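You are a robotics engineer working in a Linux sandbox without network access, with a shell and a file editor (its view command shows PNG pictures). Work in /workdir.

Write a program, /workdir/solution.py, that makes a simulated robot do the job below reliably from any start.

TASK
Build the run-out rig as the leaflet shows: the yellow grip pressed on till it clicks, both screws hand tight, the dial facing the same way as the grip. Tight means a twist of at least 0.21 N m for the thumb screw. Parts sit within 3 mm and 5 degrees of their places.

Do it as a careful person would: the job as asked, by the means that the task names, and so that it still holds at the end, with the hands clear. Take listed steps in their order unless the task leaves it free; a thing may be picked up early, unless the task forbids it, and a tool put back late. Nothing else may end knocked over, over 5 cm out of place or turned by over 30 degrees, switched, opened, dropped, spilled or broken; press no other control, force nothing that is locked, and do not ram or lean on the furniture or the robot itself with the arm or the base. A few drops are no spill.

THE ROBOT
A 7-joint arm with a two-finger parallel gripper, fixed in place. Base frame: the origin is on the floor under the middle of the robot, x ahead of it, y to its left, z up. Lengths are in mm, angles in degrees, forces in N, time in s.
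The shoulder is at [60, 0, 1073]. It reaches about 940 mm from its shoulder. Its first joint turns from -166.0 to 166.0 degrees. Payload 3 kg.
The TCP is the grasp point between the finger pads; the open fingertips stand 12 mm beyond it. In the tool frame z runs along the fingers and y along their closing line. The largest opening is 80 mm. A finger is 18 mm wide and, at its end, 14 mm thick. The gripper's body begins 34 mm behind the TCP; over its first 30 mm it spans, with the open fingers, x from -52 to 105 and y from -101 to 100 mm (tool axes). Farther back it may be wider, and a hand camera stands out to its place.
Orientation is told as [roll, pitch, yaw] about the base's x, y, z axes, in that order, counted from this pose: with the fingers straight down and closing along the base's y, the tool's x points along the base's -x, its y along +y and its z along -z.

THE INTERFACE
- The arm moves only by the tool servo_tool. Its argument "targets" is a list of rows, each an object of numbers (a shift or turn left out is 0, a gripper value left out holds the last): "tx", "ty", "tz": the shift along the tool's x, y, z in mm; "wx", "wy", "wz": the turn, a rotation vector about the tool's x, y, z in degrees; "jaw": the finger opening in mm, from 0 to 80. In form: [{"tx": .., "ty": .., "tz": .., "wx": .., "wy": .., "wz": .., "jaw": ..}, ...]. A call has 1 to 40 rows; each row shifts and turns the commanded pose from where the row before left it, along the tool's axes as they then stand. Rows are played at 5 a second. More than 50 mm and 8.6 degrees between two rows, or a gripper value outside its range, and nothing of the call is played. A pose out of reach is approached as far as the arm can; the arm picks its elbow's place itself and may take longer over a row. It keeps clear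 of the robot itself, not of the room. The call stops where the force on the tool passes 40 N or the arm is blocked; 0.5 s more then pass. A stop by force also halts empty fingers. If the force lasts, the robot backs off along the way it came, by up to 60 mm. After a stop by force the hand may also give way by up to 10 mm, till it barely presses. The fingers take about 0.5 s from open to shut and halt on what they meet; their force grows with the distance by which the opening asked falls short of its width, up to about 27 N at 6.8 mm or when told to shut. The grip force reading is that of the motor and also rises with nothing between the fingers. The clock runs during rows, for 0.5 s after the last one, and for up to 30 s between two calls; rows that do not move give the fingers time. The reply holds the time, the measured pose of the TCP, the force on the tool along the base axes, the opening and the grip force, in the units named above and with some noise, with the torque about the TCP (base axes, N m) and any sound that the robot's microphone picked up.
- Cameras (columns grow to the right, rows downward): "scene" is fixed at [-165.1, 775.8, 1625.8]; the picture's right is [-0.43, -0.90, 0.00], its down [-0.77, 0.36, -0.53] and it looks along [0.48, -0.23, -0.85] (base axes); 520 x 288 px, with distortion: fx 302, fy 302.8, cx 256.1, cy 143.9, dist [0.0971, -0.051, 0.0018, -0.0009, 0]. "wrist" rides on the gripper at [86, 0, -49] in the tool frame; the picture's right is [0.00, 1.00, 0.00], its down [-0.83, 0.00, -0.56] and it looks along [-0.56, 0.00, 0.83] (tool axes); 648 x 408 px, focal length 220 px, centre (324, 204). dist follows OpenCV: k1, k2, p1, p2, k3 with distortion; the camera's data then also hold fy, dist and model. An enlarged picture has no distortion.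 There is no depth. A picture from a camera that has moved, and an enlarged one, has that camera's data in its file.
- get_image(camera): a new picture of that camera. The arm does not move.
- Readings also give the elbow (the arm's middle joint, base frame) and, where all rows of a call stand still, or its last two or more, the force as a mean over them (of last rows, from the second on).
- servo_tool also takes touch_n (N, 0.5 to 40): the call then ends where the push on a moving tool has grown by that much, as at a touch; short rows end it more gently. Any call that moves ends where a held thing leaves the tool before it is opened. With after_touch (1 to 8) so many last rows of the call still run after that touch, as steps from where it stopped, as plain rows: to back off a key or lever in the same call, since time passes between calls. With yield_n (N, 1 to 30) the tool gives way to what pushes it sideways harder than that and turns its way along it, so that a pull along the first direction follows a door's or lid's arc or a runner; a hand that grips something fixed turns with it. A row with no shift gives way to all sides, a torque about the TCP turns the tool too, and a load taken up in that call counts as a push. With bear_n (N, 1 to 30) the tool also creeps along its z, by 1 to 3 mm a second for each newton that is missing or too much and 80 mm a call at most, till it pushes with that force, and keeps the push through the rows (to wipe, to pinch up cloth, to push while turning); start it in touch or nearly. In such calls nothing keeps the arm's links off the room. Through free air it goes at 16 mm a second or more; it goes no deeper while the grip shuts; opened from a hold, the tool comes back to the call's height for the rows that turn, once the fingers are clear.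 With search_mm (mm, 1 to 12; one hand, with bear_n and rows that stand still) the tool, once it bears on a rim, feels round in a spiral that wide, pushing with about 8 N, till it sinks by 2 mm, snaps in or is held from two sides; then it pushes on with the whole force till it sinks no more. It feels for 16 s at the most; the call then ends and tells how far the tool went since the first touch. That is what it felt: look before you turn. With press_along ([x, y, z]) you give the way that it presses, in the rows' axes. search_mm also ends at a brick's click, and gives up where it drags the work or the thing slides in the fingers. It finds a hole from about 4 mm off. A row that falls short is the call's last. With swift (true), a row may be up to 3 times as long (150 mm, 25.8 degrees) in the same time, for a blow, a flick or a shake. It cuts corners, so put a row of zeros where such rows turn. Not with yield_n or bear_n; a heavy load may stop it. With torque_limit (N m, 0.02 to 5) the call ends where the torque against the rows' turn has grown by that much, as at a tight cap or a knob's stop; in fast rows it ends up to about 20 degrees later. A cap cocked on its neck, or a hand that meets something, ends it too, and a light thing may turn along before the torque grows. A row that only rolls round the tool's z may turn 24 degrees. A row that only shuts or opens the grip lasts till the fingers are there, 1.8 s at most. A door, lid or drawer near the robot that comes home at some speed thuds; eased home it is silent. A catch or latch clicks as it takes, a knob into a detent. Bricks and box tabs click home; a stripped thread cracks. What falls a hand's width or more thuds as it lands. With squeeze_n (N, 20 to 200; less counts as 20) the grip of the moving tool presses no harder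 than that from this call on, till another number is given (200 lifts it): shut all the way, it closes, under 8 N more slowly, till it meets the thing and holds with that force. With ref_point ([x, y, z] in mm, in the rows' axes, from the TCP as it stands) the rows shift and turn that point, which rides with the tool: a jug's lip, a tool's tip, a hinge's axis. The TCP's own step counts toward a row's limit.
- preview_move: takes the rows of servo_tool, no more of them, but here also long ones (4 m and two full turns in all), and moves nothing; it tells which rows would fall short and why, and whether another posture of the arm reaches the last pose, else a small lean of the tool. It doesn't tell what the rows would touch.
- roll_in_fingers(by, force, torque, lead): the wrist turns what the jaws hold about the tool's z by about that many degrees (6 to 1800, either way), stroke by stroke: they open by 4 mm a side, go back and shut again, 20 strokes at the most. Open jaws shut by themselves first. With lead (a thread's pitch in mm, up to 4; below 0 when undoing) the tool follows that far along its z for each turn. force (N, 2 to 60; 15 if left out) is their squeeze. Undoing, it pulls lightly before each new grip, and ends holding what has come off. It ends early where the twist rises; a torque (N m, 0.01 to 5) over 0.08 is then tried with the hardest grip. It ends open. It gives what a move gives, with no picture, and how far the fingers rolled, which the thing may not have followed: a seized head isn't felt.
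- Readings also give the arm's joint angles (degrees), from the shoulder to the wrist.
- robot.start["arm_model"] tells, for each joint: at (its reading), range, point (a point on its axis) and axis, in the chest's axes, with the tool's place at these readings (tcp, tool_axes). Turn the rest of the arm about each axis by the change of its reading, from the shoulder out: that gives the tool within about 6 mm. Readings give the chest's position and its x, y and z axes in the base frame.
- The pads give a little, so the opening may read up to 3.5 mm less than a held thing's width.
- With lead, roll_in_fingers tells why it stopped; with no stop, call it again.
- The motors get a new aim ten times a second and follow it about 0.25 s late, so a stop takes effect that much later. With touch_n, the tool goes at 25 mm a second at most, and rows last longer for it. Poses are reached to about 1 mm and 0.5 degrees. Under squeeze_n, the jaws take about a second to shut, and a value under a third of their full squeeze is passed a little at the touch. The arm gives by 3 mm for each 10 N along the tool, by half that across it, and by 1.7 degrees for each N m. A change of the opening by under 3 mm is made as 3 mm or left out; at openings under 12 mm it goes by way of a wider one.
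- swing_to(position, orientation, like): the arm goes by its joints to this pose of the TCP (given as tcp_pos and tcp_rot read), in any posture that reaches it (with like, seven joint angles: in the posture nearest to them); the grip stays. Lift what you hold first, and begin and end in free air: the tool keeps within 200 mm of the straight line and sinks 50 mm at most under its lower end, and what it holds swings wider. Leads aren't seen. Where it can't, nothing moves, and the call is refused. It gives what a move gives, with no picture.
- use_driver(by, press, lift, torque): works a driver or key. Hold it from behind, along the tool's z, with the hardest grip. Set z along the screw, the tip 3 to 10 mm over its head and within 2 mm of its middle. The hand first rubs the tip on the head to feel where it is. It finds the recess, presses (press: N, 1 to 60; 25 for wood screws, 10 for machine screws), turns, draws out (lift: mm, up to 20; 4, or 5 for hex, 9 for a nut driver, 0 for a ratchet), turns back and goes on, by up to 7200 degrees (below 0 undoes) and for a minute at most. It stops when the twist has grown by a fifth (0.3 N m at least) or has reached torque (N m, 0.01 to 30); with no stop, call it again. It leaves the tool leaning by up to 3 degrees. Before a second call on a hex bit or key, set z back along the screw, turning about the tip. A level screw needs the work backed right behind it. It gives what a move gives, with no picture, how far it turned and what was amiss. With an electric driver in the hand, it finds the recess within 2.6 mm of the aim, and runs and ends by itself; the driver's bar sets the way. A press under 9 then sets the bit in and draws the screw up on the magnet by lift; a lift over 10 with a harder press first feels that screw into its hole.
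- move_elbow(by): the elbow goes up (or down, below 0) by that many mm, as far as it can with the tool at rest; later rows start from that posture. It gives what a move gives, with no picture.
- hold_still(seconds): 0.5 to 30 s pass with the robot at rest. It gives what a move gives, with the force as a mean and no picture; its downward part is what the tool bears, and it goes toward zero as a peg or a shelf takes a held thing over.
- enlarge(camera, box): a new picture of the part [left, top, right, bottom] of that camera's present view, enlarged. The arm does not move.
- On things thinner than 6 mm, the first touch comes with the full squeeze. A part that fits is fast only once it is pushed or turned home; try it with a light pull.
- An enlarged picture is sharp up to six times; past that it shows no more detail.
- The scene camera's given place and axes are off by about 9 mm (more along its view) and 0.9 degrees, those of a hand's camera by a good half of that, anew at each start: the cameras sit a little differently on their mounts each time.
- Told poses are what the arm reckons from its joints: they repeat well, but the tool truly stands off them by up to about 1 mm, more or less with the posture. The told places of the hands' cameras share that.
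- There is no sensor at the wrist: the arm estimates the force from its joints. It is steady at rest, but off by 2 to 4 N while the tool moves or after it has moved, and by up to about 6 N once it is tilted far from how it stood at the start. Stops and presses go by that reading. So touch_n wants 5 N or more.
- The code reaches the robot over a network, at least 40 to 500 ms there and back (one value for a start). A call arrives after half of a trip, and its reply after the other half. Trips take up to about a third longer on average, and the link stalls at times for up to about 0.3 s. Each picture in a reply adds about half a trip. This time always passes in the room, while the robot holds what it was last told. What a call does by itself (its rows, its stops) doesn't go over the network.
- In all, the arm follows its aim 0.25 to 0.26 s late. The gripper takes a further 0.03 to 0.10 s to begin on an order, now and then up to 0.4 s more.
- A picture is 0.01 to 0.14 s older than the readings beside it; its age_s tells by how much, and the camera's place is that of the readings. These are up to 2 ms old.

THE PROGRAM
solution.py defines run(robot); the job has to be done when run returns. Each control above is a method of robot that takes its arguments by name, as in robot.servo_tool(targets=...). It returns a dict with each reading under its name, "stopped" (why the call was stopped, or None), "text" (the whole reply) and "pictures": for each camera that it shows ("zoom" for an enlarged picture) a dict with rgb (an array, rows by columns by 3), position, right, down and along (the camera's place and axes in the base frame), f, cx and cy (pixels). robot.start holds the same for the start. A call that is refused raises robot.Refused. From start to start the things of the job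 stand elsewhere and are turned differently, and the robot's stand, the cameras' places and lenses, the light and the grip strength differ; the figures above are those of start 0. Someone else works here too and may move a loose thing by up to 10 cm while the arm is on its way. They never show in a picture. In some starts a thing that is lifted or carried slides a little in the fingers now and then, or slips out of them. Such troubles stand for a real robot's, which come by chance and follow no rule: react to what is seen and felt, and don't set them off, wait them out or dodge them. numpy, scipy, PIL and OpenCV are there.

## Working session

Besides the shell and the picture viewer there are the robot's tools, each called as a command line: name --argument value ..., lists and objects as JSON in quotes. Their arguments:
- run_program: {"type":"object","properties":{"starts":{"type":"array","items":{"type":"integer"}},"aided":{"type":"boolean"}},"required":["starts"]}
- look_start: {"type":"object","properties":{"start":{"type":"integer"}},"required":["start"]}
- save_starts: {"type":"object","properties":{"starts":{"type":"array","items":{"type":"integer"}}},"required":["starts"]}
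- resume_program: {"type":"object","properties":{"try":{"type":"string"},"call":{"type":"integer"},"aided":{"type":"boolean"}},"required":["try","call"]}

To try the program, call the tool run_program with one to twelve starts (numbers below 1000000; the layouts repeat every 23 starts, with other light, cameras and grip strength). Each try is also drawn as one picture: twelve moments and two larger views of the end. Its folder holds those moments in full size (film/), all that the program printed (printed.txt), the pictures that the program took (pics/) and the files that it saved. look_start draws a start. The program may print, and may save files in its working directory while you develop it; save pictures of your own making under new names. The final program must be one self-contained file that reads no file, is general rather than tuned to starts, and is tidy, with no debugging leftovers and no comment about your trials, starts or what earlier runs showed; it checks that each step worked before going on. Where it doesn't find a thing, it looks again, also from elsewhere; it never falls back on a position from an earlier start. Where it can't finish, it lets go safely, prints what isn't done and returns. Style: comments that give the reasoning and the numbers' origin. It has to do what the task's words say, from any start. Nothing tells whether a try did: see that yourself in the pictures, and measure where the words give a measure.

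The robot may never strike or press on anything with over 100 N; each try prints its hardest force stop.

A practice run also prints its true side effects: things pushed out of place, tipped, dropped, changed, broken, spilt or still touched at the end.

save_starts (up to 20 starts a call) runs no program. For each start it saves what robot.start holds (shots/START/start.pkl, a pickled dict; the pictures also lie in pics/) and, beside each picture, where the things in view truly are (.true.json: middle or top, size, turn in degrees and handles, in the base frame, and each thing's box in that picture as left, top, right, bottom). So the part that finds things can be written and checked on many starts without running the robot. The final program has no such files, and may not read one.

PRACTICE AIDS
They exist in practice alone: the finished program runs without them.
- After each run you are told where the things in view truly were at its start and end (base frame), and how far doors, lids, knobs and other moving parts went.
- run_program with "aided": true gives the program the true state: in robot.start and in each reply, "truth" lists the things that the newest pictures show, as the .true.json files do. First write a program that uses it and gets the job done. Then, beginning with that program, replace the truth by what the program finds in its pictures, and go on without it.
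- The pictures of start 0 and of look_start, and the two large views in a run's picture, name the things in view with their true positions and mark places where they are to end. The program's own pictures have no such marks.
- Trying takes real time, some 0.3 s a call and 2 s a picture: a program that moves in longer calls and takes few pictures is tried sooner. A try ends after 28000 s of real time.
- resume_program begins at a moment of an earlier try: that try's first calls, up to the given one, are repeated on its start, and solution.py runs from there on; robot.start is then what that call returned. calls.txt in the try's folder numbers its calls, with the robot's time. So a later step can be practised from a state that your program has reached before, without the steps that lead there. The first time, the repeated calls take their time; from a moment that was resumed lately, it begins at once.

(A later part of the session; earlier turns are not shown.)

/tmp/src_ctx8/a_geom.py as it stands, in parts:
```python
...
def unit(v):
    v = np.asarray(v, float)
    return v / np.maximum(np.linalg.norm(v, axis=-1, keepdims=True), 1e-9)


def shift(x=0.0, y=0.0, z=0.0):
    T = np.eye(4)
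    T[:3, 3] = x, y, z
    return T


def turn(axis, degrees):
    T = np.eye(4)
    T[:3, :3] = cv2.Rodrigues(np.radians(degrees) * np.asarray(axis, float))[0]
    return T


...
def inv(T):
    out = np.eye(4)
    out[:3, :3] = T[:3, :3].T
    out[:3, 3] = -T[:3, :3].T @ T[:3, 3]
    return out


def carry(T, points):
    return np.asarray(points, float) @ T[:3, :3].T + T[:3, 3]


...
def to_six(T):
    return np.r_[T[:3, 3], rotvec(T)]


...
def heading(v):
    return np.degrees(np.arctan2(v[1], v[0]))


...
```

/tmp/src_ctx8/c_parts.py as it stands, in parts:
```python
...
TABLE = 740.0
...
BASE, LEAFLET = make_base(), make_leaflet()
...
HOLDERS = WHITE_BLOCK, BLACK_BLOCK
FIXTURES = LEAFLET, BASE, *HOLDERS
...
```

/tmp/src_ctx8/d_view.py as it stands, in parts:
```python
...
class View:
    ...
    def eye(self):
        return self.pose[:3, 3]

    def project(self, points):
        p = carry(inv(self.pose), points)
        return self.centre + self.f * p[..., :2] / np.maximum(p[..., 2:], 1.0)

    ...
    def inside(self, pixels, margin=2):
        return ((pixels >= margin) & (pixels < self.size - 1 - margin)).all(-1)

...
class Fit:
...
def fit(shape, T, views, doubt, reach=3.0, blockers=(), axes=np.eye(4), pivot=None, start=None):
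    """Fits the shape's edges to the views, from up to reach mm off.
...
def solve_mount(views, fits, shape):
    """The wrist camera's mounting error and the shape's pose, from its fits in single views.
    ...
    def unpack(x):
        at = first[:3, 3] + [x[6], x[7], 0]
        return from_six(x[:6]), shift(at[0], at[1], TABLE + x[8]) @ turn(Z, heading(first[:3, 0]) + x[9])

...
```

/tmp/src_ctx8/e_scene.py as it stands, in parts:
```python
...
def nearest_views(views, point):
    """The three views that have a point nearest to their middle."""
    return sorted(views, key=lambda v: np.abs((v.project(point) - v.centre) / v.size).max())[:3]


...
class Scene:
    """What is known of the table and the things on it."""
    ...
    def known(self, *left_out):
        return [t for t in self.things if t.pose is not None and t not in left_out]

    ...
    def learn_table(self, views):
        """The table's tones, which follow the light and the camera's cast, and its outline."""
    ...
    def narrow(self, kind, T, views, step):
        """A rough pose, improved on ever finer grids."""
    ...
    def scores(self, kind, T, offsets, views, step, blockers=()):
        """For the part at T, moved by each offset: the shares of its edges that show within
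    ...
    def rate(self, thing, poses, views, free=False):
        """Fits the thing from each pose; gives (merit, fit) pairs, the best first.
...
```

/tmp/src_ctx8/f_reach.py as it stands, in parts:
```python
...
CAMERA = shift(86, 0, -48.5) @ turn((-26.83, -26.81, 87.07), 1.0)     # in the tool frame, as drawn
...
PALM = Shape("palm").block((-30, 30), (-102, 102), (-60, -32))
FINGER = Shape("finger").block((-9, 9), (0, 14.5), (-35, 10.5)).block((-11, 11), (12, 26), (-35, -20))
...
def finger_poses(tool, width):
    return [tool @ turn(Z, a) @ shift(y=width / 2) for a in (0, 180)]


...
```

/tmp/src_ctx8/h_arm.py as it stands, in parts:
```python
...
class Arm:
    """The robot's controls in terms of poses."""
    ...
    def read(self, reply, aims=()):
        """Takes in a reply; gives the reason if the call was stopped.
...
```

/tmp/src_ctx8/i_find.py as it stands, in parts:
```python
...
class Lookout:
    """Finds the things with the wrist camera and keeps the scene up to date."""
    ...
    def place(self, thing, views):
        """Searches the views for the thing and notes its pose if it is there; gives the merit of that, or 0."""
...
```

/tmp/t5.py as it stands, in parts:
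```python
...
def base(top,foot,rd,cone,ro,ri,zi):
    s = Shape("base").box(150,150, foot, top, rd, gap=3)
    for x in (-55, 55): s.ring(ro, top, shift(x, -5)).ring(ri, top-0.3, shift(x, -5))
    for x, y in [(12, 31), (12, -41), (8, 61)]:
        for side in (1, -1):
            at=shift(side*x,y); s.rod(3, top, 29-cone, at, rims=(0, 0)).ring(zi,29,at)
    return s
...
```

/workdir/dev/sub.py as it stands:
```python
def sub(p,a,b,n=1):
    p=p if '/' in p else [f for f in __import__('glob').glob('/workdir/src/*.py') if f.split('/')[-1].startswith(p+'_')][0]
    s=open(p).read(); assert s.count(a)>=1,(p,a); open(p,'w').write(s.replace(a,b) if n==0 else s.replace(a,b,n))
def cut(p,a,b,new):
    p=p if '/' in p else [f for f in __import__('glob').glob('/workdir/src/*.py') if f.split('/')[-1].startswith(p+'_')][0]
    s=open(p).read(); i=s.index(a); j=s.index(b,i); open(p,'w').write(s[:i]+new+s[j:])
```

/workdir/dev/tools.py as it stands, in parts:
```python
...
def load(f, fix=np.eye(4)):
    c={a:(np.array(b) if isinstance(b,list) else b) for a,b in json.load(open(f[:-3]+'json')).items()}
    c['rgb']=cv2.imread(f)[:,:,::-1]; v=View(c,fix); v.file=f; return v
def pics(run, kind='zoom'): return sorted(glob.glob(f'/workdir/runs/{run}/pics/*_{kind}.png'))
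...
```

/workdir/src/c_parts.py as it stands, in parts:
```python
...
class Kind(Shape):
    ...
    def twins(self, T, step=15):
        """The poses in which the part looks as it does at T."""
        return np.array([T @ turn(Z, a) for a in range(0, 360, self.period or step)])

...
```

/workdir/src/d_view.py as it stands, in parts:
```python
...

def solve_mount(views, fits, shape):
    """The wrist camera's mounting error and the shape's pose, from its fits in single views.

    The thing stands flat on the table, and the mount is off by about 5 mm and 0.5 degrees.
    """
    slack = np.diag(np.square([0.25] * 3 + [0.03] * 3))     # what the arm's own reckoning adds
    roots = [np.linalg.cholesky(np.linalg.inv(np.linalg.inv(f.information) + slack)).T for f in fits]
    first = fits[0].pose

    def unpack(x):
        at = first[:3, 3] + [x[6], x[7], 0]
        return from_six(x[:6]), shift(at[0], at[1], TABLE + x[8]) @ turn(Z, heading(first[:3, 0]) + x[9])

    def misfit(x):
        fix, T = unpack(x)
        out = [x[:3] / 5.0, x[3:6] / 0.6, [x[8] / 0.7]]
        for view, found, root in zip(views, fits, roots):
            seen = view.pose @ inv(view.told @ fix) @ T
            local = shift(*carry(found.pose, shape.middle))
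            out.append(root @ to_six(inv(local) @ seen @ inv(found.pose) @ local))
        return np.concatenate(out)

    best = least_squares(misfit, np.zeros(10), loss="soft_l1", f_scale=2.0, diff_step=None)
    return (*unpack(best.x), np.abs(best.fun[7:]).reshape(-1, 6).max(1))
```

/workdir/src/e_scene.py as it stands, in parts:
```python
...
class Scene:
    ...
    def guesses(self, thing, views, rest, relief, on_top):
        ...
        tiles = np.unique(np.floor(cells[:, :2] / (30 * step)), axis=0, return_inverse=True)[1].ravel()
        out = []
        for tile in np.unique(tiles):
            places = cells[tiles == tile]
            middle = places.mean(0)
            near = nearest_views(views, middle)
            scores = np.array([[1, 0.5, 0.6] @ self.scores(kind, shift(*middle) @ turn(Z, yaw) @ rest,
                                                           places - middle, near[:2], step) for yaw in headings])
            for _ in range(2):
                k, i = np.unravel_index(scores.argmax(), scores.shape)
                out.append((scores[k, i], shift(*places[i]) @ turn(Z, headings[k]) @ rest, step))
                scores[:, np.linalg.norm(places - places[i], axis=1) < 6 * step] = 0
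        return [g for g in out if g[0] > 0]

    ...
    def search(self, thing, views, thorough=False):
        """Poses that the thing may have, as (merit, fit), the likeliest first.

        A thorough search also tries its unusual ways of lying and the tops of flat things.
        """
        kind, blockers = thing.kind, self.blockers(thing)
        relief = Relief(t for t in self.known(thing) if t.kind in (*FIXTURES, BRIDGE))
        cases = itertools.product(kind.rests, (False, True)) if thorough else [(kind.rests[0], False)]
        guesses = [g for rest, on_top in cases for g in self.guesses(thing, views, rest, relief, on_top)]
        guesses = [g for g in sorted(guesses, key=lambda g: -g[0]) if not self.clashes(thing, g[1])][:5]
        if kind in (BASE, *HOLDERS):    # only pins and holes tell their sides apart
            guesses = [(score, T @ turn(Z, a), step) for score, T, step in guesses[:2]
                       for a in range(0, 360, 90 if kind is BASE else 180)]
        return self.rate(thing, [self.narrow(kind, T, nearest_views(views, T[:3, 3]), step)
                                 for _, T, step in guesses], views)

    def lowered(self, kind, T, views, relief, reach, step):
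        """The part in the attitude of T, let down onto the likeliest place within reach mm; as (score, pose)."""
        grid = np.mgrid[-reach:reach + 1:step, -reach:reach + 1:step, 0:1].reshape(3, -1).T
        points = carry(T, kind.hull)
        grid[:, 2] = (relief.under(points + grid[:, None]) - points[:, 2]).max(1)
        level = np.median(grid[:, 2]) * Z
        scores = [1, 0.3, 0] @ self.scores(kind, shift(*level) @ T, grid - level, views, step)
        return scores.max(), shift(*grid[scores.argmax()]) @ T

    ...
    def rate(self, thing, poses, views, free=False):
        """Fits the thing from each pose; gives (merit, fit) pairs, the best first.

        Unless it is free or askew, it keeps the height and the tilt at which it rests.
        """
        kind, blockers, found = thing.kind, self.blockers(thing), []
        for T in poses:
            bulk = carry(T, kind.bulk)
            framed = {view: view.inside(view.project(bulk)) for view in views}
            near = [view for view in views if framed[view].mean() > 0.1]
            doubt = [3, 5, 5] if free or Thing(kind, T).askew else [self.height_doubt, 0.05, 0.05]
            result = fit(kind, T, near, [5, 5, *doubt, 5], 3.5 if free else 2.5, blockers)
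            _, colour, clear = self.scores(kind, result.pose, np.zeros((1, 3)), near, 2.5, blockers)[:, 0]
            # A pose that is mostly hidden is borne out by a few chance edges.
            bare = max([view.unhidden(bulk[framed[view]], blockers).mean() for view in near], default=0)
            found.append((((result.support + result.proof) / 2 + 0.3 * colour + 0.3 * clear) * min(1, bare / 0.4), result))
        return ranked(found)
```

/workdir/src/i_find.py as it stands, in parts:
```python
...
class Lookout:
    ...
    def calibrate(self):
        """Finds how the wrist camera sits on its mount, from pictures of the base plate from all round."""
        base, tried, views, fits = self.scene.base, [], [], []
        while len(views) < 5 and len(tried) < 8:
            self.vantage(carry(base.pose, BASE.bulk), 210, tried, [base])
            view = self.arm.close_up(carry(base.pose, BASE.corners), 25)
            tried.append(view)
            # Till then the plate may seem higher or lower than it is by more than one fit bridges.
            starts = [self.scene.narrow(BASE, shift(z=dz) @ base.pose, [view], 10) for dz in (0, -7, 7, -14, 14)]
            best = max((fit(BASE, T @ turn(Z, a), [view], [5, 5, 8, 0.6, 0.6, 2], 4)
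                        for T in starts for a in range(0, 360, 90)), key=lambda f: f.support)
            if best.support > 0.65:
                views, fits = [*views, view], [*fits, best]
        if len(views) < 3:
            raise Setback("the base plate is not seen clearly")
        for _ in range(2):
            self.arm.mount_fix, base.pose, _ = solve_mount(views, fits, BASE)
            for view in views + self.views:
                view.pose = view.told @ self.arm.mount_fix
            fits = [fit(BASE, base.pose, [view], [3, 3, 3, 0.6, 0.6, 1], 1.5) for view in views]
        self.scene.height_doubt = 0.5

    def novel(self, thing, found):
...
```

View /workdir/pics/m.png

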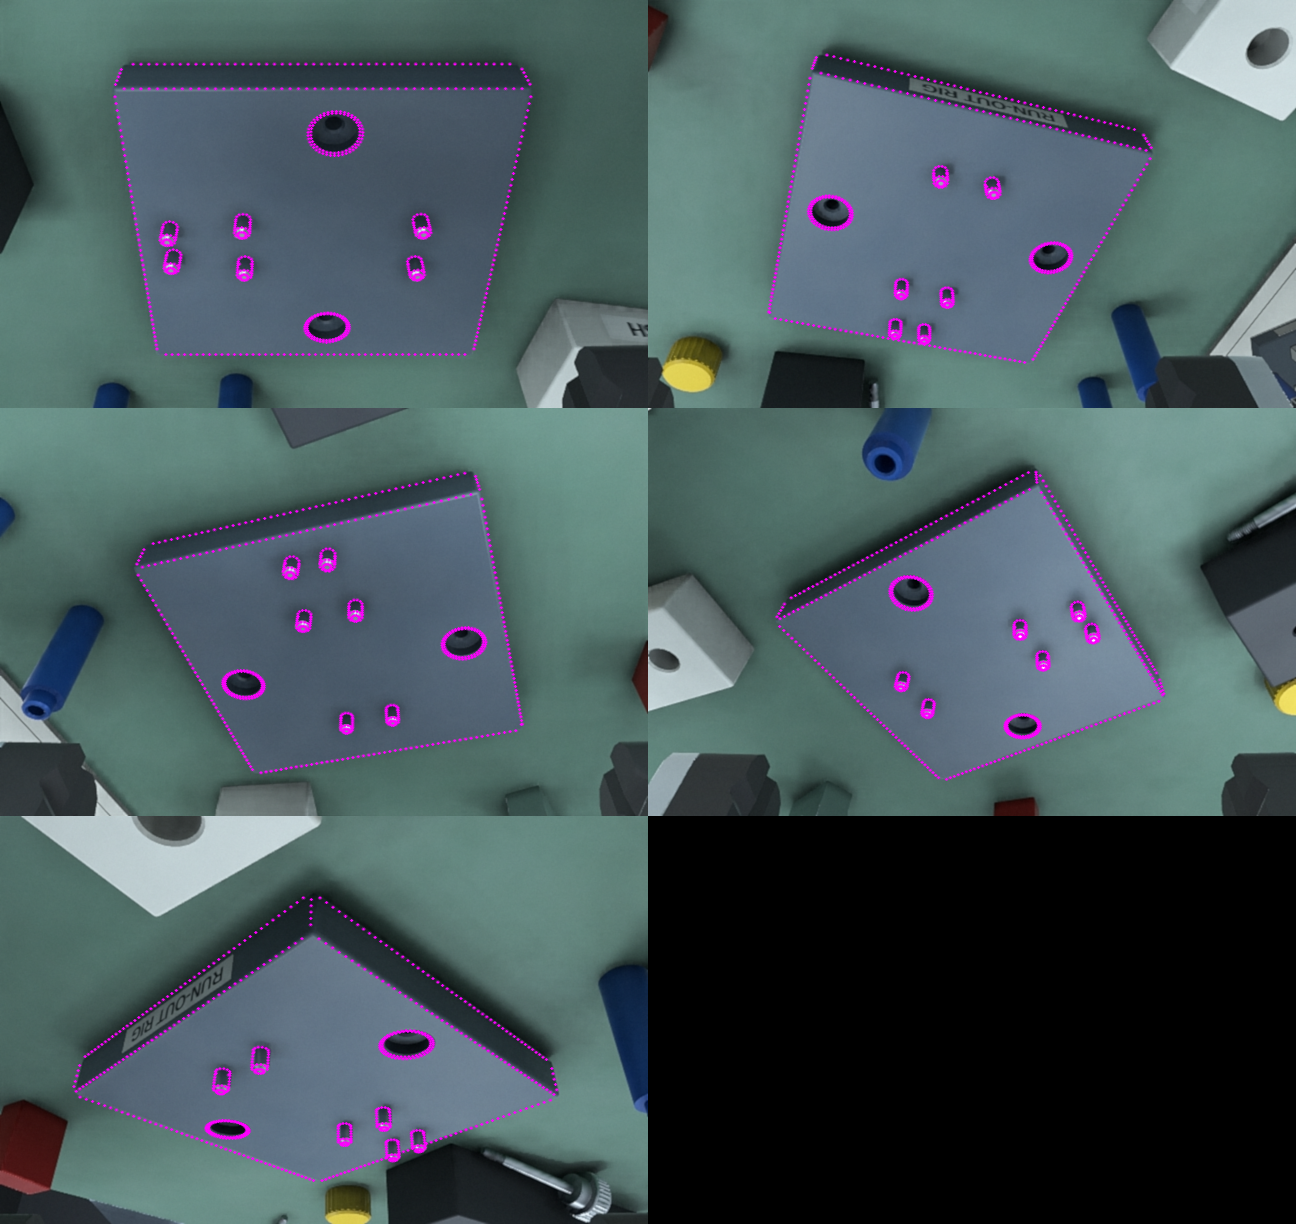

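```bash
cd /workdir; cat runs/029_start121/pics/012_zoom.json; echo; cat > dev/t121.py <<'E'
exec(open('/workdir/dev/tools.py').read())
for run in sys.argv[1:]:
    d=pickle.load(open(f'/workdir/runs/{run}/t00.pkl','rb'))
    V=[load(f,d['fix']) for f in pics(run)[:8]]
    sc=Scene(); sc.tones,sc.outline=d['tones'],d['outline']
    for t,(p,s) in zip(sc.things,d['things']): t.pose=p
    print(run,[json.load(open(v.file[:-3]+'json')).get('age_s') for v in V])
    for k,v in enumerate(V):
        if v.inside(v.project(carry(sc.base.pose,BASE.bulk))).mean()<.4: continue
        f=fit(BASE,sc.base.pose,[v],[5,5,2,.1,.1,2],6); way=unit(v.eye-V[k-1].eye); e=(f.pose-sc.base.pose)[:3,3]
        print('  ',k,round(f.proof,2),e,'along motion',round(e@way,1))
E
OMP_NUM_THREADS=1 python3 dev/t121.py 029_start121 029_start117 029_start125 027_start18 027_start19 027_start20 027_start21; head -30 runs/029_start121/calls.txt
```

```text
029_start121 [0.118, 0.112, 0.114, 0.131, 0.121, 0.115, 0.113, 0.117]
   0 0.79 [ 1.77  4.21 -1.49] along motion -4.0
   1 0.82 [-0.49 -0.07  0.77] along motion -0.4
   2 0.79 [-4.21 -1.71  0.66] along motion -0.6
   4 0.41 [ 3.1  -0.61 -1.17] along motion -1.5
   5 0.89 [ 2.8  -2.28 -1.54] along motion -3.5
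   6 0.78 [ 4.95  0.99 -1.84] along motion -3.7
029_start117 [0.115, 0.123, 0.117, 0.132, 0.107, 0.128, 0.113, 0.12]
   1 0.83 [-0.99  2.1  -0.6 ] along motion -1.2
   2 0.84 [-2.9  -0.21  1.45] along motion -2.0
   4 0.78 [-0.02 -1.37  0.28] along motion -1.1
   5 0.83 [ 1.94  0.76 -1.85] along motion -1.1
   6 0.43 [-2.99  2.94  6.15] along motion 3.6
029_start125 [0.037, 0.041, 0.044, 0.053, 0.042, 0.041, 0.056, 0.055]
   2 0.81 [ 0.14 -0.3  -0.21] along motion 0.3
   4 0.83 [-0.29 -0.95  0.28] along motion -0.8
   5 0.85 [-0.41 -0.8  -0.6 ] along motion -0.4
   6 0.79 [-0.68 -1.44 -0.94] along motion -0.1
027_start18 [0.036, 0.044, 0.036, 0.021, 0.039, 0.03, 0.048, 0.033]
   0 0.76 [-0.4   0.71 -0.58] along motion -0.8
   1 0.88 [-0.84 -0.29 -0.89] along motion -0.8
   2 0.77 [-0.66 -1.13 -0.61] along motion 0.4
   5 0.86 [-0.01 -1.42 -2.53] along motion -0.9
   6 0.8 [ 0.45 -0.55 -0.49] along motion -0.6
027_start19 [0.036, 0.042, 0.051, 0.029, 0.038, 0.03, 0.032, 0.041]
   2 0.83 [0.01 0.98 0.92] along motion -1.0
   4 0.73 [-0.33  0.69  1.06] along motion 0.6
   5 0.81 [-0.51  1.27 -0.26] along motion 1.3
   6 0.8 [ 0.01  1.09 -0.88] along motion 1.0
027_start20 [0.076, 0.084, 0.072, 0.071, 0.08, 0.072, 0.088, 0.089]
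   0 0.81 [-0.11 -1.53 -0.68] along motion 1.5
   4 0.76 [-1.08 -0.67  0.13] along motion -0.5
   5 0.85 [-0.88 -1.19 -1.03] along motion -0.6
   6 0.72 [-0.86 -1.25 -0.31] along motion -0.2
027_start21 [0.02, 0.05, 0.026, 0.032, 0.028, 0.023, 0.052, 0.028]
   0 0.84 [ 0.52  1.22 -0.66] along motion -1.3
   1 0.86 [-0.65  0.23  0.07] along motion -0.7
   4 0.76 [-1.39 -1.43  1.03] along motion -1.3
   5 0.87 [ 0.05 -0.88  0.26] along motion -0.8
   6 0.77 [ 1.07 -0.46 -0.89] along motion -1.1
   7 0.79 [ 1.97  1.01 -0.06] along motion -1.5
1 4.4 s servo_tool
2 6.8 s swing_to
3 7.2 s enlarge
4 10.6 s servo_tool
5 11.0 s enlarge
6 14.4 s servo_tool
7 16.5 s swing_to
8 16.9 s enlarge
9 20.1 s servo_tool
10 20.5 s enlarge
11 23.7 s servo_tool
12 24.1 s enlarge
13 27.2 s servo_tool
14 27.6 s enlarge
15 30.7 s servo_tool
16 31.1 s enlarge
17 34.3 s servo_tool
18 34.6 s enlarge
19 49.4 s servo_tool
20 49.9 s enlarge
21 55.4 s servo_tool
22 55.7 s enlarge
23 63.8 s servo_tool
24 64.1 s enlarge
25 69.2 s servo_tool
26 69.7 s enlarge
27 74.6 s servo_tool
28 75.0 s enlarge
29 106.2 s servo_tool
30 109.6 s servo_toolcat: runs/029_start121/pics/012_zoom.json: No such file or directory
```

```bash
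cd /workdir; cat >> dev/tools.py <<'E'
def zooms(run):
    """All enlarged pictures of a logged run by call number, as Arm.picture makes them (without the mount fix)."""
    import re
    calls=[int(l.split()[0]) for l in open(f'/workdir/runs/{run}/calls.txt') if l.split()[-1]=='enlarge']
    P={}
    for l in open(f'/workdir/runs/{run}/log.txt'):
        m=re.match(r'\[(\d+)\] +\. .* p \[([^\]]*)\]',l)
        if m: P[int(m[1])]=np.array(eval(m[2]))
    class Z_(dict):
        def __missing__(s,n):
            v=load(files[n]); p=P[max(k for k in P if k<n)]
            v.told[:3,3]=p+v.told[:3,:3]@-inv(CAMERA)[:3,3]; v.pose=v.told.copy(); v.tool=v.told@inv(CAMERA)
            v.blockers=[(PALM,v.tool),*((FINGER,T) for T in finger_poses(v.tool,80))]; s[n]=v; return v
    files=dict(zip(calls,pics(run))); z=Z_(); z.calls=[c for c in calls if c in files]; return z
def state(run,name='t00'):
    d=pickle.load(open(f'/workdir/runs/{run}/{name}.pkl','rb')); sc=Scene(); sc.tones,sc.outline=d['tones'],d['outline']; sc.height_doubt=.5
    for t,(p,s) in zip(sc.things,d['things']): t.pose,t.seat=p,s
    return sc,d['fix'],d['call']
E
python3 - <<'E'
exec(open('dev/sub.py').read())
cut('d','def solve_mount','    first = fits[0].pose','''def solve_mount(views, fits, shape):
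    """The wrist camera's mounting error and the shape's pose, from its fits in single views.

    The thing stands flat on the table. The mount is off by about 3 mm across the view, 7 mm
    along it and 0.5 degrees.
    """
    roots = []
    for view, found in zip(views, fits):
        # What the arm's own reckoning adds: 0.25 mm among the close views, 1 mm for the far ones.
        far = np.linalg.norm(view.eye - found.pose[:3, 3]) > 400
        slack = np.diag(np.square([0.25] * 3 + [0.03] * 3)) * (16 if far else 1)
        roots.append(np.linalg.cholesky(np.linalg.inv(np.linalg.inv(found.information) + slack)).T)
''')
sub('d','x[:3] / 5.0, x[3:6] / 0.6','x[:3] / (3.5, 3.5, 7), x[3:6] / 0.5')
sub('d','''    best = least_squares(misfit, np.zeros(10), loss="soft_l1", f_scale=2.0, diff_step=None)
    return (*unpack(best.x), np.abs(best.fun[7:]).reshape(-1, 6).max(1))''','''    return unpack(least_squares(misfit, np.zeros(10), loss="soft_l1", f_scale=2.0).x)''')
cut('i','        for _ in range(2):\n            self.arm.mount_fix','        self.scene.height_doubt = 0.5','''        self.adjust(views, fits)
''')
sub('i','''        self.scene.height_doubt = 0.5
''','''
    def adjust(self, views, fits):
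        """Solves for the camera's mount and the base's pose.

        Close-ups alone can't tell the camera's roll from the plate's heading. The survey can,
        for it shows the plate far from the middle of the view.
        """
        base, every = self.scene.base, views + self.views
        for reach in (6, 2, 0):
            self.arm.mount_fix, base.pose = solve_mount(views, fits, BASE)
            for view in every:
                view.pose = view.told @ self.arm.mount_fix
            if reach:
                found = [(view, fit(BASE, base.pose, [view], [3, 3, 3, 0.6, 0.6, 1], reach)) for view in every]
                views, fits = zip(*[(view, f) for view, f in found if view is views[0] or f.support > 0.65])
        self.scene.height_doubt = 0.5
''')
E
cat > dev/cal.py <<'E'
exec(open('/workdir/dev/tools.py').read())
for run in sys.argv[1:]:
    sc,fix,call=state(run); z=zooms(run); C=[c for c in z.calls if c<=call]
    V=[z[c] for c in C]; close=[v for v in V if v.eye[2]<1100]; far=[v for v in V if v.eye[2]>=1100][-8:]
    def quality():
        ms=[sc.rate(t,[t.pose],far)[0][1].proof for t in sc.known()]; return np.mean(ms).round(3),np.min(ms).round(2)
    for v in V: v.pose=v.told@fix
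    q0=quality(); y0=heading(sc.base.pose[:3,0])
    fits=[fit(BASE,sc.base.pose,[v],[5,5,8,.6,.6,2],4) for v in close]
    class A: pass
    lk=Lookout(A(),sc); lk.views=far
    ok=[f.support>.65 for f in fits]
    lk.adjust([v for v,o in zip(close,ok) if o],[f for f,o in zip(fits,ok) if o])
    res=[np.abs(to_six(inv(sc.base.pose)@fit(BASE,sc.base.pose,[v],[5,5,8,.6,.6,2],2).pose)[:3]).max() for v in close]
    print(run,len(close),len(far),to_six(fix),q0,'->',to_six(lk.arm.mount_fix),quality(),f'dyaw {heading(sc.base.pose[:3,0])-y0:.2f} z {sc.base.pose[2,3]:.1f} res {max(res):.1f}',flush=True)
E
ls runs/*/t00.pkl | cut -d/ -f2 > /tmp/rr; wc -l /tmp/rr; (OMP_NUM_THREADS=1 python3 dev/cal.py $(sed -n '1~2p' /tmp/rr) > /tmp/c1.txt 2>&1 &  OMP_NUM_THREADS=1 python3 dev/cal.py $(sed -n '2~2p' /tmp/rr) > /tmp/c2.txt 2>&1; wait); sed 's/np.float64//g' /tmp/c1.txt /tmp/c2.txt
```

```text
24 /tmp/rr
022_start0 5 8 [-3.64 -5.36  1.17  0.13  0.56 -0.  ] ((0.757), (0.55)) -> [-2.95 -5.19  1.02  0.15  0.46  0.13] ((0.786), (0.55)) dyaw -0.17 z 739.4 res 1.7
022_start7 5 8 [-4.05 -0.13  9.77 -0.42 -0.06  0.26] ((0.76), (0.56)) -> [-3.91 -0.14  9.76 -0.43 -0.09  0.25] ((0.758), (0.55)) dyaw -0.01 z 740.1 res 0.7
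024_start13 5 8 [-3.6  -5.21 12.83 -0.54 -0.62  0.07] ((0.709), (0.53)) -> [-3.54 -5.21 12.84 -0.54 -0.63  0.08] ((0.709), (0.53)) dyaw -0.01 z 740.4 res 0.4
024_start35 5 8 [ 0.04  3.18  2.71 -0.33  0.29 -0.18] ((0.765), (0.58)) -> [ 0.54  3.32  2.63 -0.31  0.21 -0.1 ] ((0.767), (0.58)) dyaw -0.11 z 739.9 res 0.3
025_start33 5 8 [-0.5   4.84  3.87  0.26  0.39  0.01] ((0.663), (0.46)) -> [-0.68  4.87  3.94  0.26  0.4  -0.11] ((0.721), (0.53)) dyaw 0.12 z 740.3 res 0.7
025_start38 5 8 [ -0.52   2.43 -14.11  -0.13   0.17   0.  ] ((0.778), (0.53)) -> [ -0.09   2.26 -14.01  -0.17   0.1    0.06] ((0.773), (0.56)) dyaw -0.08 z 740.3 res 0.5
026_start12 5 8 [-1.37 -2.31 -2.74 -0.02  0.4   0.17] ((0.675), (0.52)) -> [-0.04 -2.12 -2.93 -0.03  0.18  0.37] ((0.717), (0.56)) dyaw -0.27 z 740.6 res 1.1
026_start15 5 8 [-1.18  0.99 -0.07 -0.41  0.16  0.  ] ((0.683), (0.49)) -> [-0.19  0.98 -0.06 -0.42 -0.    0.21] ((0.75), (0.49)) dyaw -0.25 z 740.0 res 0.7
027_start18 5 8 [-1.96 -2.44  6.88 -0.1  -0.47 -0.9 ] ((0.739), (0.53)) -> [-1.24 -2.15  6.65 -0.06 -0.58 -0.75] ((0.755), (0.5)) dyaw -0.20 z 741.4 res 0.5
027_start20 5 8 [ -3.15   1.37 -11.45  -0.36  -0.64   0.26] ((0.758), (0.54)) -> [ -3.41   1.36 -11.19  -0.36  -0.59   0.14] ((0.768), (0.56)) dyaw 0.11 z 739.6 res 0.9
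029_start117 5 8 [ 4.19 -1.06 -0.56 -0.02 -0.15 -0.36] ((0.513), (0.35)) -> [ 6.43 -0.96 -0.6  -0.02 -0.51  0.12] ((0.738), (0.47)) dyaw -0.59 z 740.1 res 0.9
029_start125 5 8 [ 3.02 -5.56  9.18  0.47  0.19  0.14] ((0.724), (0.53)) -> [ 2.85 -5.26  9.07  0.5   0.22  0.07] ((0.724), (0.54)) dyaw 0.08 z 740.4 res 0.8
022_start1 5 8 [ 1.71 -2.36 -7.72 -0.09 -0.15 -0.08] ((0.721), (0.53)) -> [ 0.97 -2.17 -8.04 -0.1  -0.03 -0.26] ((0.775), (0.57)) dyaw 0.20 z 740.3 res 0.4
022_start9 5 8 [-0.35 -3.73 -0.85  0.02 -0.17 -0.21] ((0.638), (0.47)) -> [ 0.46 -3.38 -0.97  0.04 -0.29  0.03] ((0.73), (0.57)) dyaw -0.28 z 739.5 res 1.0
024_start31 5 8 [ 0.63  1.06  5.26 -0.22 -0.32 -0.16] ((0.775), (0.54)) -> [ 0.47  1.17  5.17 -0.22 -0.3  -0.19] ((0.78), (0.55)) dyaw 0.04 z 740.0 res 0.4
024_start46 5 8 [ 0.63 -0.16 -3.39 -0.19  0.43 -0.12] ((0.67), (0.45)) -> [ 1.91  0.12 -3.6  -0.16  0.21  0.06] ((0.717), (0.56)) dyaw -0.26 z 740.6 res 0.7
025_start37 5 8 [ 0.54 -0.83 -6.51 -0.14 -0.41 -0.38] ((0.735), (0.51)) -> [ 1.09 -0.55 -6.69 -0.1  -0.5  -0.27] ((0.735), (0.51)) dyaw -0.14 z 740.0 res 0.9
025_start39 5 8 [-2.83  2.52 -1.28  0.11  0.28 -0.46] ((0.547), (0.41)) -> [-1.26  2.42 -1.31  0.06  0.05 -0.08] ((0.738), (0.48)) dyaw -0.46 z 740.7 res 0.5
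026_start14 5 8 [ 0.86 -7.63 -2.88 -0.01  0.37  0.12] ((0.577), (0.46)) -> [-0.87 -7.35 -3.09  0.05  0.63 -0.28] ((0.777), (0.54)) dyaw 0.47 z 740.0 res 0.7
026_start16 5 8 [ 0.35 -2.73 -2.89  0.18  0.2   0.04] ((0.661), (0.51)) -> [ 1.21 -2.56 -2.99  0.19  0.07  0.2 ] ((0.705), (0.51)) dyaw -0.21 z 740.4 res 0.9
027_start19 5 8 [-2.15 -1.54 -4.98  0.15 -0.13 -0.21] ((0.755), (0.51)) -> [-1.69 -1.36 -5.04  0.18 -0.22 -0.19] ((0.756), (0.51)) dyaw -0.05 z 740.2 res 1.0
027_start21 5 8 [ 0.62 -1.5  -9.98  0.1  -0.05 -0.11] ((0.756), (0.55)) -> [  1.71  -1.43 -10.12   0.07  -0.22   0.11] ((0.787), (0.61)) dyaw -0.28 z 740.2 res 0.5
029_start121 5 8 [-1.11  1.05  1.91  0.28  0.46 -0.66] ((0.44), (0.29)) -> [ 1.71  1.24  1.79  0.32  0.01 -0.05] ((0.693), (0.25)) dyaw -0.77 z 740.0 res 0.6
Traceback (most recent call last):
  File "/workdir/dev/cal.py", line 13, in <module>
    lk.adjust([v for v,o in zip(close,ok) if o],[f for f,o in zip(fits,ok) if o])
    ~~~~~~~~~^^^^^^^^^^^^^^^^^^^^^^^^^^^^^^^^^^^^^^^^^^^^^^^^^^^^^^^^^^^^^^^^^^^^
  File "/workdir/src/i_find.py", line 76, in adjust
    self.arm.mount_fix, base.pose = solve_mount(views, fits, BASE)
                                    ~~~~~~~~~~~^^^^^^^^^^^^^^^^^^^
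  File "/workdir/src/d_view.py", line 186, in solve_mount
    first = fits[0].pose
            ~~~~^^^
IndexError: list index out of range
```

```bash
cd /workdir
python3 - <<'E'
exec(open('dev/sub.py').read())
cut('e','''        if kind in (BASE, *HOLDERS):    # only pins''','    def lowered','''        heights = [0]
        if kind in (BASE, *HOLDERS):
            # Till the camera is calibrated they may seem higher or lower by more than one fit bridges.
            guesses, heights = guesses[:2], [0, -8, 8, -16, 16] if self.height_doubt > 1 else [0]
        found = self.rate(thing, [self.narrow(kind, shift(z=dz) @ T, nearest_views(views, T[:3, 3]), step)
                                  for _, T, step in guesses for dz in heights], views)
        if found and kind in (BASE, *HOLDERS):      # only pins and holes tell their sides apart
            return self.rate(thing, [found[0][1].pose @ turn(Z, a) for a in range(0, 360, 90 if kind is BASE else 180)], views)
        return found

''')
sub('e','''            _, colour, clear = self.scores(kind, result.pose, np.zeros((1, 3)), near, 2.5, blockers)[:, 0]
''','''            _, colour, clear = self.scores(kind, result.pose, np.zeros((1, 3)), near, 2.5, blockers)[:, 0]
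            gap = carry(result.pose, kind.corners)[:, 2].min() - TABLE
            if gap < 2 and kind not in FIXTURES:    # the table's height is better known than the fit's
                result.pose = shift(z=-gap) @ result.pose
''')
sub('c','''        """The poses in which the part looks as it does at T."""
''','''        """The poses in which the part looks as it does at T; of a lying round part, the first has its y level."""
        if not self.period and abs(T[2, 2]) < 0.9:
            T = T @ turn(Z, heading(T[2, :3]))
''')
E
grep -n "def heading" -A3 src/a_geom.py; grep -n 'twins' src/*.py
cat > dev/fx.py <<'E'
exec(open('/workdir/dev/tools.py').read())
import time
for run in sys.argv[1:]:
    ref,fix,call=state(run); z=zooms(run); V=[z[c] for c in z.calls[:8]]
    for extra in (0,):
        sc=Scene(); sc.learn_table(V)
        class A: pass
        lk=Lookout(A(),sc); t0=time.process_time(); out=[]
        for t,r in zip(sc.things[:4],ref.things):
            m=lk.place(t,V); out.append(f'{t.kind.name[:5]} '+(f'{m:.2f} e{np.linalg.norm((t.pose-r.pose)[:2,3]):.0f} z{t.pose[2,3]-740:.0f} a{abs(heading((inv(r.pose)@t.pose)[:3,0])):.0f}' if m else 'NONE!!!'))
        print(run,f'{to_six(fix)[2]:.0f}',' | '.join(out),f'{time.process_time()-t0:.0f}s',flush=True)
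E
(OMP_NUM_THREADS=1 python3 dev/fx.py $(sed -n '1~2p' /tmp/rr) > /tmp/c1.txt 2>&1 &  OMP_NUM_THREADS=1 python3 dev/fx.py $(sed -n '2~2p' /tmp/rr) > /tmp/c2.txt 2>&1; wait); cat /tmp/c1.txt /tmp/c2.txt
```

```text
89:def heading(v):
90-    return np.degrees(np.arctan2(v[1], v[0]))
91-
92-
src/c_parts.py:55:    def twins(self, T, step=15):
src/e_scene.py:28:        ups = self.kind.twins(self.pose, 4)[:, 2, :3]
src/g_plan.py:62:        each = [self.options(thing, kind.twins(seat), run_up) for seat, _ in seats]
src/g_plan.py:104:                yield kind.twins(place @ turn(Z, yaw) @ rest, 45 if upright else 180)
src/g_plan.py:116:        start, goal = self.options(thing, thing.kind.twins(thing.pose), askew=thing.askew), None
src/g_plan.py:197:        if np.isfinite(self.options(thing, kind.twins(thing.pose), askew=thing.askew)[0].min()):
src/g_plan.py:219:                    cost = (self.options(thing, kind.twins(move @ thing.pose))[0] + kind.grasps[2]).min()
src/g_plan.py:229:                              for T in thing.kind.twins(rest, 10)])
src/i_find.py:185:            pose = max(kind.twins(found.pose, 1), key=lambda T: (T * thing.pose)[:3, :3].sum())
src/j_job.py:388:        grasps = [T @ shift(z=9) @ turn(Y, tilt) @ TOOL_DOWN for T in GRIP.twins(UP) for tilt in range(0, 360, 10)]
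022_start0 1 leafl 1.31 e4 z10 a0 | base 1.36 e6 z-2 a0 | white 1.38 e6 z2 a0 | black 1.32 e5 z-0 a0 11s
022_start7 10 leafl 1.33 e10 z4 a0 | base 1.23 e8 z14 a0 | white 1.42 e9 z12 a0 | black 1.34 e10 z12 a0 11s
024_start13 13 leafl 1.08 e3 z-0 a0 | base 1.08 e11 z10 a0 | white 1.21 e9 z13 a0 | black 1.20 e10 z15 a0 17s
024_start35 3 leafl 1.39 e8 z5 a0 | base 1.21 e6 z3 a0 | white 1.39 e9 z6 a0 | black 1.40 e7 z2 a0 11s
025_start33 4 leafl 1.33 e795 z-0 a90 | base 1.39 e6 z5 a0 | white 1.37 e6 z6 a0 | black 1.41 e8 z6 a0 12s
025_start38 -14 leafl 1.14 e5 z-6 a1 | base 1.41 e1 z-14 a0 | white 1.39 e3 z-16 a0 | black 1.45 e3 z-16 a0 10s
026_start12 -3 leafl 1.11 e2 z4 a0 | base 1.14 e3 z-4 a0 | white 1.23 e4 z2 a0 | black 1.18 e4 z-2 a0 11s
026_start15 -0 leafl 1.39 e3 z3 a0 | base 1.29 e4 z4 a0 | white 1.29 e4 z3 a0 | black 1.35 e4 z-1 a0 10s
027_start18 7 leafl 1.05 e114 z3 a1 | base 1.13 e6 z11 a1 | white 1.15 e4 z-2 a1 | black 1.16 e8 z0 a1 12s
027_start20 -11 leafl 1.14 e10 z-9 a1 | base 1.22 e8 z-13 a0 | white 1.26 e8 z-16 a0 | black 1.37 e7 z-8 a0 11s
029_start117 -1 leafl 1.19 e6 z-1 a0 | base 1.28 e2 z0 a0 | white 1.26 e3 z-0 a1 | black 1.19 e5 z-1 a0 12s
029_start125 9 leafl 1.13 e19 z-2 a0 | base 1.24 e7 z8 a0 | white 1.23 e7 z16 a0 | black 1.27 e8 z-0 a0 11s
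022_start1 -8 leafl 1.30 e5 z-5 a0 | base 1.34 e4 z-10 a0 | white 1.35 e4 z-9 a0 | black 1.45 e6 z-10 a0 13s
022_start9 -1 leafl 1.32 e6 z0 a0 | base 1.40 e4 z-1 a0 | white 1.44 e5 z-2 a0 | black 1.45 e4 z-1 a0 12s
024_start31 5 leafl 1.36 e6 z6 a0 | base 1.32 e5 z9 a0 | white 1.35 e5 z2 a0 | black 1.25 e5 z6 a0 12s
024_start46 -3 leafl 1.37 e3 z1 a0 | base 1.31 e3 z-4 a0 | white 1.24 e9 z3 a0 | black 1.37 e4 z-4 a0 11s
025_start37 -7 leafl 1.10 e2 z-2 a0 | base 1.20 e4 z-9 a0 | white 1.10 e3 z-1 a0 | black 1.22 e3 z-14 a0 16s
025_start39 -1 leafl 1.43 e3 z3 a1 | base 1.41 e2 z-0 a0 | white 1.49 e1 z0 a2 | black 1.51 e1 z-0 a1 10s
026_start14 -3 leafl 1.38 e10 z-3 a0 | base 1.16 e10 z-5 a0 | white 1.33 e11 z-4 a0 | black 1.35 e11 z-6 a0 11s
026_start16 -3 leafl 1.12 e5 z5 a0 | base 1.14 e6 z-3 a0 | white 1.23 e4 z5 a0 | black 1.23 e6 z-0 a0 11s
027_start19 -5 leafl 0.88 e3 z2 a0 | base 1.15 e6 z-6 a0 | white 1.13 e7 z-10 a0 | black 1.23 e7 z-10 a0 11s
027_start21 -10 leafl 1.36 e5 z-5 a0 | base 1.34 e6 z-12 a0 | white 1.41 e8 z-10 a0 | black 1.44 e8 z-12 a0 11s
029_start121 2 leafl 1.42 e5 z8 a1 | base 1.37 e2 z1 a1 | white 1.42 e5 z3 a0 | black 1.38 e2 z1 a1 12s
029_start132 -10 leafl 1.30 e7 z-2 a0 | base 1.08 e9 z-11 a0 | white 1.19 e9 z-10 a0 | black 1.26 e10 z-12 a0 15s
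```

```bash
cd /workdir; for f in runs/02[2-9]_*/log.txt; do grep -B3 -E 'SETBACK .*(slipped|shifted)' $f | grep -E '      \.|SETBACK' | sed -E 's/ F \[[^]]*\]//' | cut -c1-150 | awk -v r=$(basename $(dirname $f)) '{a[NR]=$0} /SETBACK/{print r, a[NR-2], "||", a[NR-1], "||", $0}' | sed -E 's/ +/ /g' | cut -c1-330; done
```

```text
022_start1 [113] . servo 6 t 208.1 p [187.3, 602.3, 852.9] w 11.5 || [114] . servo 24 t 211.1 p [316.7, 570.2, 857.8] w 0.0 stopped in row 11: the held thing left the tool; the commanded pose is now the measured o || [114] SETBACK the test bar has slipped out of the fingers
022_start7 [174] . servo 3 t 277.2 p [379.4, 415.9, 813.0] w 11.5 || [174] . lag [-0.7 -0.5 -3.4 0.1 0.2 0. ] q [ 80. 24. -24. 138. 9. 11. 29.] || [175] SETBACK the test bar has shifted too far in the fingers
022_start7 [176] . servo 6 t 279.2 p [379.2, 415.2, 872.4] w 11.5 || [177] . servo 17 t 283.4 p [712.0, 162.7, 779.0] w 11.5 || [178] SETBACK the test bar has shifted in the fingers
022_start9 [60] . lag [ 0.3 3.4 -0.3 -0.2 0.1 0.3] q [ 57. 59. 38. 89. -46. 48. -132.] || [61] . servo 6 t 144.8 p [78.0, 686.1, 803.0] w 0.0 stopped in row 6: the held thing left the tool; the commanded pose is now the measured one || [61] SETBACK the vee block has slipped out of the fingers
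022_start9 [89] . servo 6 t 196.7 p [69.5, 692.3, 803.4] w 40.0 || [90] . servo 23 t 199.9 p [263.4, 570.4, 831.9] w 0.0 stopped in row 13: the held thing left the tool; the commanded pose is now the measured on || [90] SETBACK the vee block has slipped out of the fingers
022_start9 [361] . servo 6 t 609.0 p [357.0, 377.7, 800.2] w 25.7 || [362] . servo 17 t 610.7 p [380.1, 418.0, 814.0] w 0.0 stopped in row 5: the held thing left the tool; the commanded pose is now the measured on || [362] SETBACK the bridge has slipped out of the fingers
024_start13 [377] . servo 6 t 652.4 p [650.3, 188.8, 805.3] w 55.4 || [378] . servo 35 t 660.3 p [427.5, 235.3, 934.7] w 55.4 || [379] SETBACK the dial has shifted in the fingers
024_start13 [380] . servo 6 t 662.5 p [427.2, 234.8, 994.4] w 55.4 || [381] . servo 19 t 667.2 p [380.6, 483.4, 799.8] w 55.4 || [382] SETBACK the dial has shifted in the fingers
024_start35 [43] . servo 6 t 134.1 p [25.0, 620.8, 803.8] w 40.0 || [44] . servo 16 t 136.3 p [135.8, 591.2, 822.3] w 0.0 stopped in row 5: the held thing left the tool; the commanded pose is now the measured one || [44] SETBACK the vee block has slipped out of the fingers
024_start35 [432] . servo 6 t 892.3 p [211.6, 686.2, 808.4] w 6.8 || [433] . servo 23 t 893.2 p [211.6, 686.2, 809.1] w 0.0 stopped in row 1: the held thing left the tool; the commanded pose is now the measured on || [433] SETBACK the bush has slipped out of the fingers
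024_start46 [316] . servo 6 t 513.5 p [132.7, 516.8, 824.9] w 17.3 || [317] . servo 16 t 516.0 p [335.2, 575.3, 837.6] w 0.0 stopped in row 9: the held thing left the tool; the commanded pose is now the measured on || [317] SETBACK the pillar has slipped out of the fingers
024_start46 [487] . servo 6 t 755.9 p [307.6, 430.5, 808.6] w 21.5 || [488] . servo 28 t 759.5 p [394.7, 515.5, 845.4] w 0.0 stopped in row 15: the held thing left the tool; the commanded pose is now the measured o || [488] SETBACK the bush has slipped out of the fingers
025_start33 || || [176] SETBACK the grip has shifted too far in the fingers
025_start33 [380] . servo 1 t 663.8 p [673.5, 172.9, 757.9] w 27.5 || [381] . servo 6 t 665.1 p [673.9, 172.8, 791.8] w 0.0 stopped in row 5: the held thing left the tool; the commanded pose is now the measured one || [381] SETBACK the thumb screw has slipped out of the fingers
025_start33 [500] . servo 6 t 1091.7 p [744.0, 392.5, 803.5] w 55.2 || [501] . servo 13 t 1093.4 p [704.9, 377.0, 827.1] w 0.0 stopped in row 4: the held thing left the tool; the commanded pose is now the measured o || [501] SETBACK the dial has slipped out of the fingers
025_start33 [543] . servo 6 t 1192.2 p [742.3, 385.2, 802.9] w 55.5 || [544] . servo 20 t 1193.8 p [681.9, 444.4, 840.5] w 0.0 stopped in row 4: the held thing left the tool; the commanded pose is now the measured o || [544] SETBACK the dial has slipped out of the fingers
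025_start37 [37] . servo 6 t 124.1 p [445.1, 485.2, 803.4] w 39.8 || [38] . servo 37 t 131.9 p [549.9, 438.4, 818.1] w 0.0 stopped in row 36: the held thing left the tool; the commanded pose is now the measured on || [38] SETBACK the vee block has slipped out of the fingers
025_start37 [38] . servo 37 t 131.9 p [549.9, 438.4, 818.1] w 0.0 stopped in row 36: the held thing left the tool; the commanded pose is now the measured on || [38] SETBACK the vee block has slipped out of the fingers || [327] SETBACK the hand has met something
025_start37 [328] . servo 5 t 771.9 p [551.2, 438.3, 870.9] w 39.8 || [329] . servo 19 t 777.3 p [330.8, 441.3, 796.4] w 0.0 stopped in row 19: the held thing left the tool; the commanded pose is now the measured o || [329] SETBACK the vee block has slipped out of the fingers
026_start12 [37] . servo 1 t 116.6 p [25.4, 621.4, 759.3] w 40.0 || [38] . servo 6 t 118.5 p [25.2, 621.8, 803.9] w 0.0 stopped in row 6: the held thing left the tool; the commanded pose is now the measured one || [38] SETBACK the vee block has slipped out of the fingers
026_start12 [71] . servo 4 t 178.7 p [397.7, 434.1, 853.7] w 60.0 || [72] . servo 1 t 179.9 p [397.7, 434.3, 853.9] w 0.0 || [72] SETBACK the vee block has slipped out of the fingers
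026_start12 [72] SETBACK the vee block has slipped out of the fingers || [165] . servo 7 touch_n=8 t 410.5 p [627.7, 107.5, 779.6] w 0.0 stopped in row 4: the held thing left the tool; the commanded pose is now the me || [165] SETBACK the test bar has slipped out of the fingers
026_start12 [198] . servo 4 t 478.7 p [324.9, 470.5, 878.5] w 60.0 || [199] . servo 1 t 479.9 p [324.8, 470.6, 878.5] w 0.0 || [199] SETBACK the vee block has slipped out of the fingers
026_start12 [287] . servo 4 t 686.2 p [397.1, 419.1, 880.4] w 49.6 || [288] . servo 1 t 687.5 p [397.2, 419.2, 880.8] w 0.0 || [288] SETBACK the end stop has slipped out of the fingers
026_start12 [372] . servo 4 t 861.7 p [370.4, 488.4, 876.0] w 31.2 || [373] . servo 1 t 862.7 p [369.9, 488.4, 875.8] w 0.0 || [373] SETBACK the test bar has slipped out of the fingers
026_start14 || [99] . servo 5 t 203.8 p [532.2, 459.5, 808.4] w 29.6 || [102] SETBACK the end stop has shifted too far in the fingers
026_start14 [440] . servo 4 t 854.2 p [655.6, 314.1, 877.4] w 48.7 || [441] . servo 1 t 855.4 p [655.6, 314.2, 877.3] w 0.0 || [441] SETBACK the grip has slipped out of the fingers
026_start15 [42] . servo 4 t 132.3 p [252.5, 356.5, 852.3] w 60.0 || [43] . servo 1 t 133.5 p [252.6, 356.6, 852.2] w 0.0 || [43] SETBACK the vee block has slipped out of the fingers
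026_start15 [304] . servo 1 t 600.3 p [457.6, 310.5, 753.9] w 25.6 || [305] . servo 6 t 601.6 p [457.2, 310.6, 780.6] w 0.0 stopped in row 4: the held thing left the tool; the commanded pose is now the measured one || [305] SETBACK the bridge has slipped out of the fingers
026_start15 [343] . servo 4 t 665.9 p [290.9, 370.5, 892.8] w 45.6 || [344] . servo 1 t 666.9 p [290.9, 370.6, 892.8] w 0.0 || [344] SETBACK the bridge has slipped out of the fingers
026_start16 [89] . servo 4 t 219.8 p [587.2, 112.9, 883.6] w 49.6 || [90] . servo 1 t 221.4 p [587.3, 113.0, 883.4] w 0.0 || [90] SETBACK the end stop has slipped out of the fingers
026_start16 [166] . servo 4 t 393.8 p [619.8, 69.9, 872.9] w 31.2 || [167] . servo 1 t 395.2 p [619.9, 70.1, 873.0] w 0.0 || [167] SETBACK the test bar has slipped out of the fingers
027_start19 [295] . servo 1 t 492.4 p [643.8, 51.5, 760.1] w 27.0 || [296] . servo 6 t 494.1 p [643.4, 51.8, 805.2] w 0.0 stopped in row 6: the held thing left the tool; the commanded pose is now the measured one || [296] SETBACK the thumb screw has slipped out of the fingers
027_start20 || || [120] SETBACK the test bar has shifted too far in the fingers
029_start121 [77] . servo 1 t 251.2 p [297.1, 494.7, 754.1] w 39.9 || [78] . servo 6 t 253.2 p [296.7, 495.2, 798.2] w 0.0 stopped in row 6: the held thing left the tool; the commanded pose is now the measured one || [78] SETBACK the vee block has slipped out of the fingers
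029_start121 [178] . servo 1 t 526.7 p [40.3, 541.2, 757.6] w 39.9 || [179] . servo 6 t 528.5 p [41.0, 542.2, 800.2] w 0.0 stopped in row 6: the held thing left the tool; the commanded pose is now the measured one || [179] SETBACK the vee block has slipped out of the fingers
```

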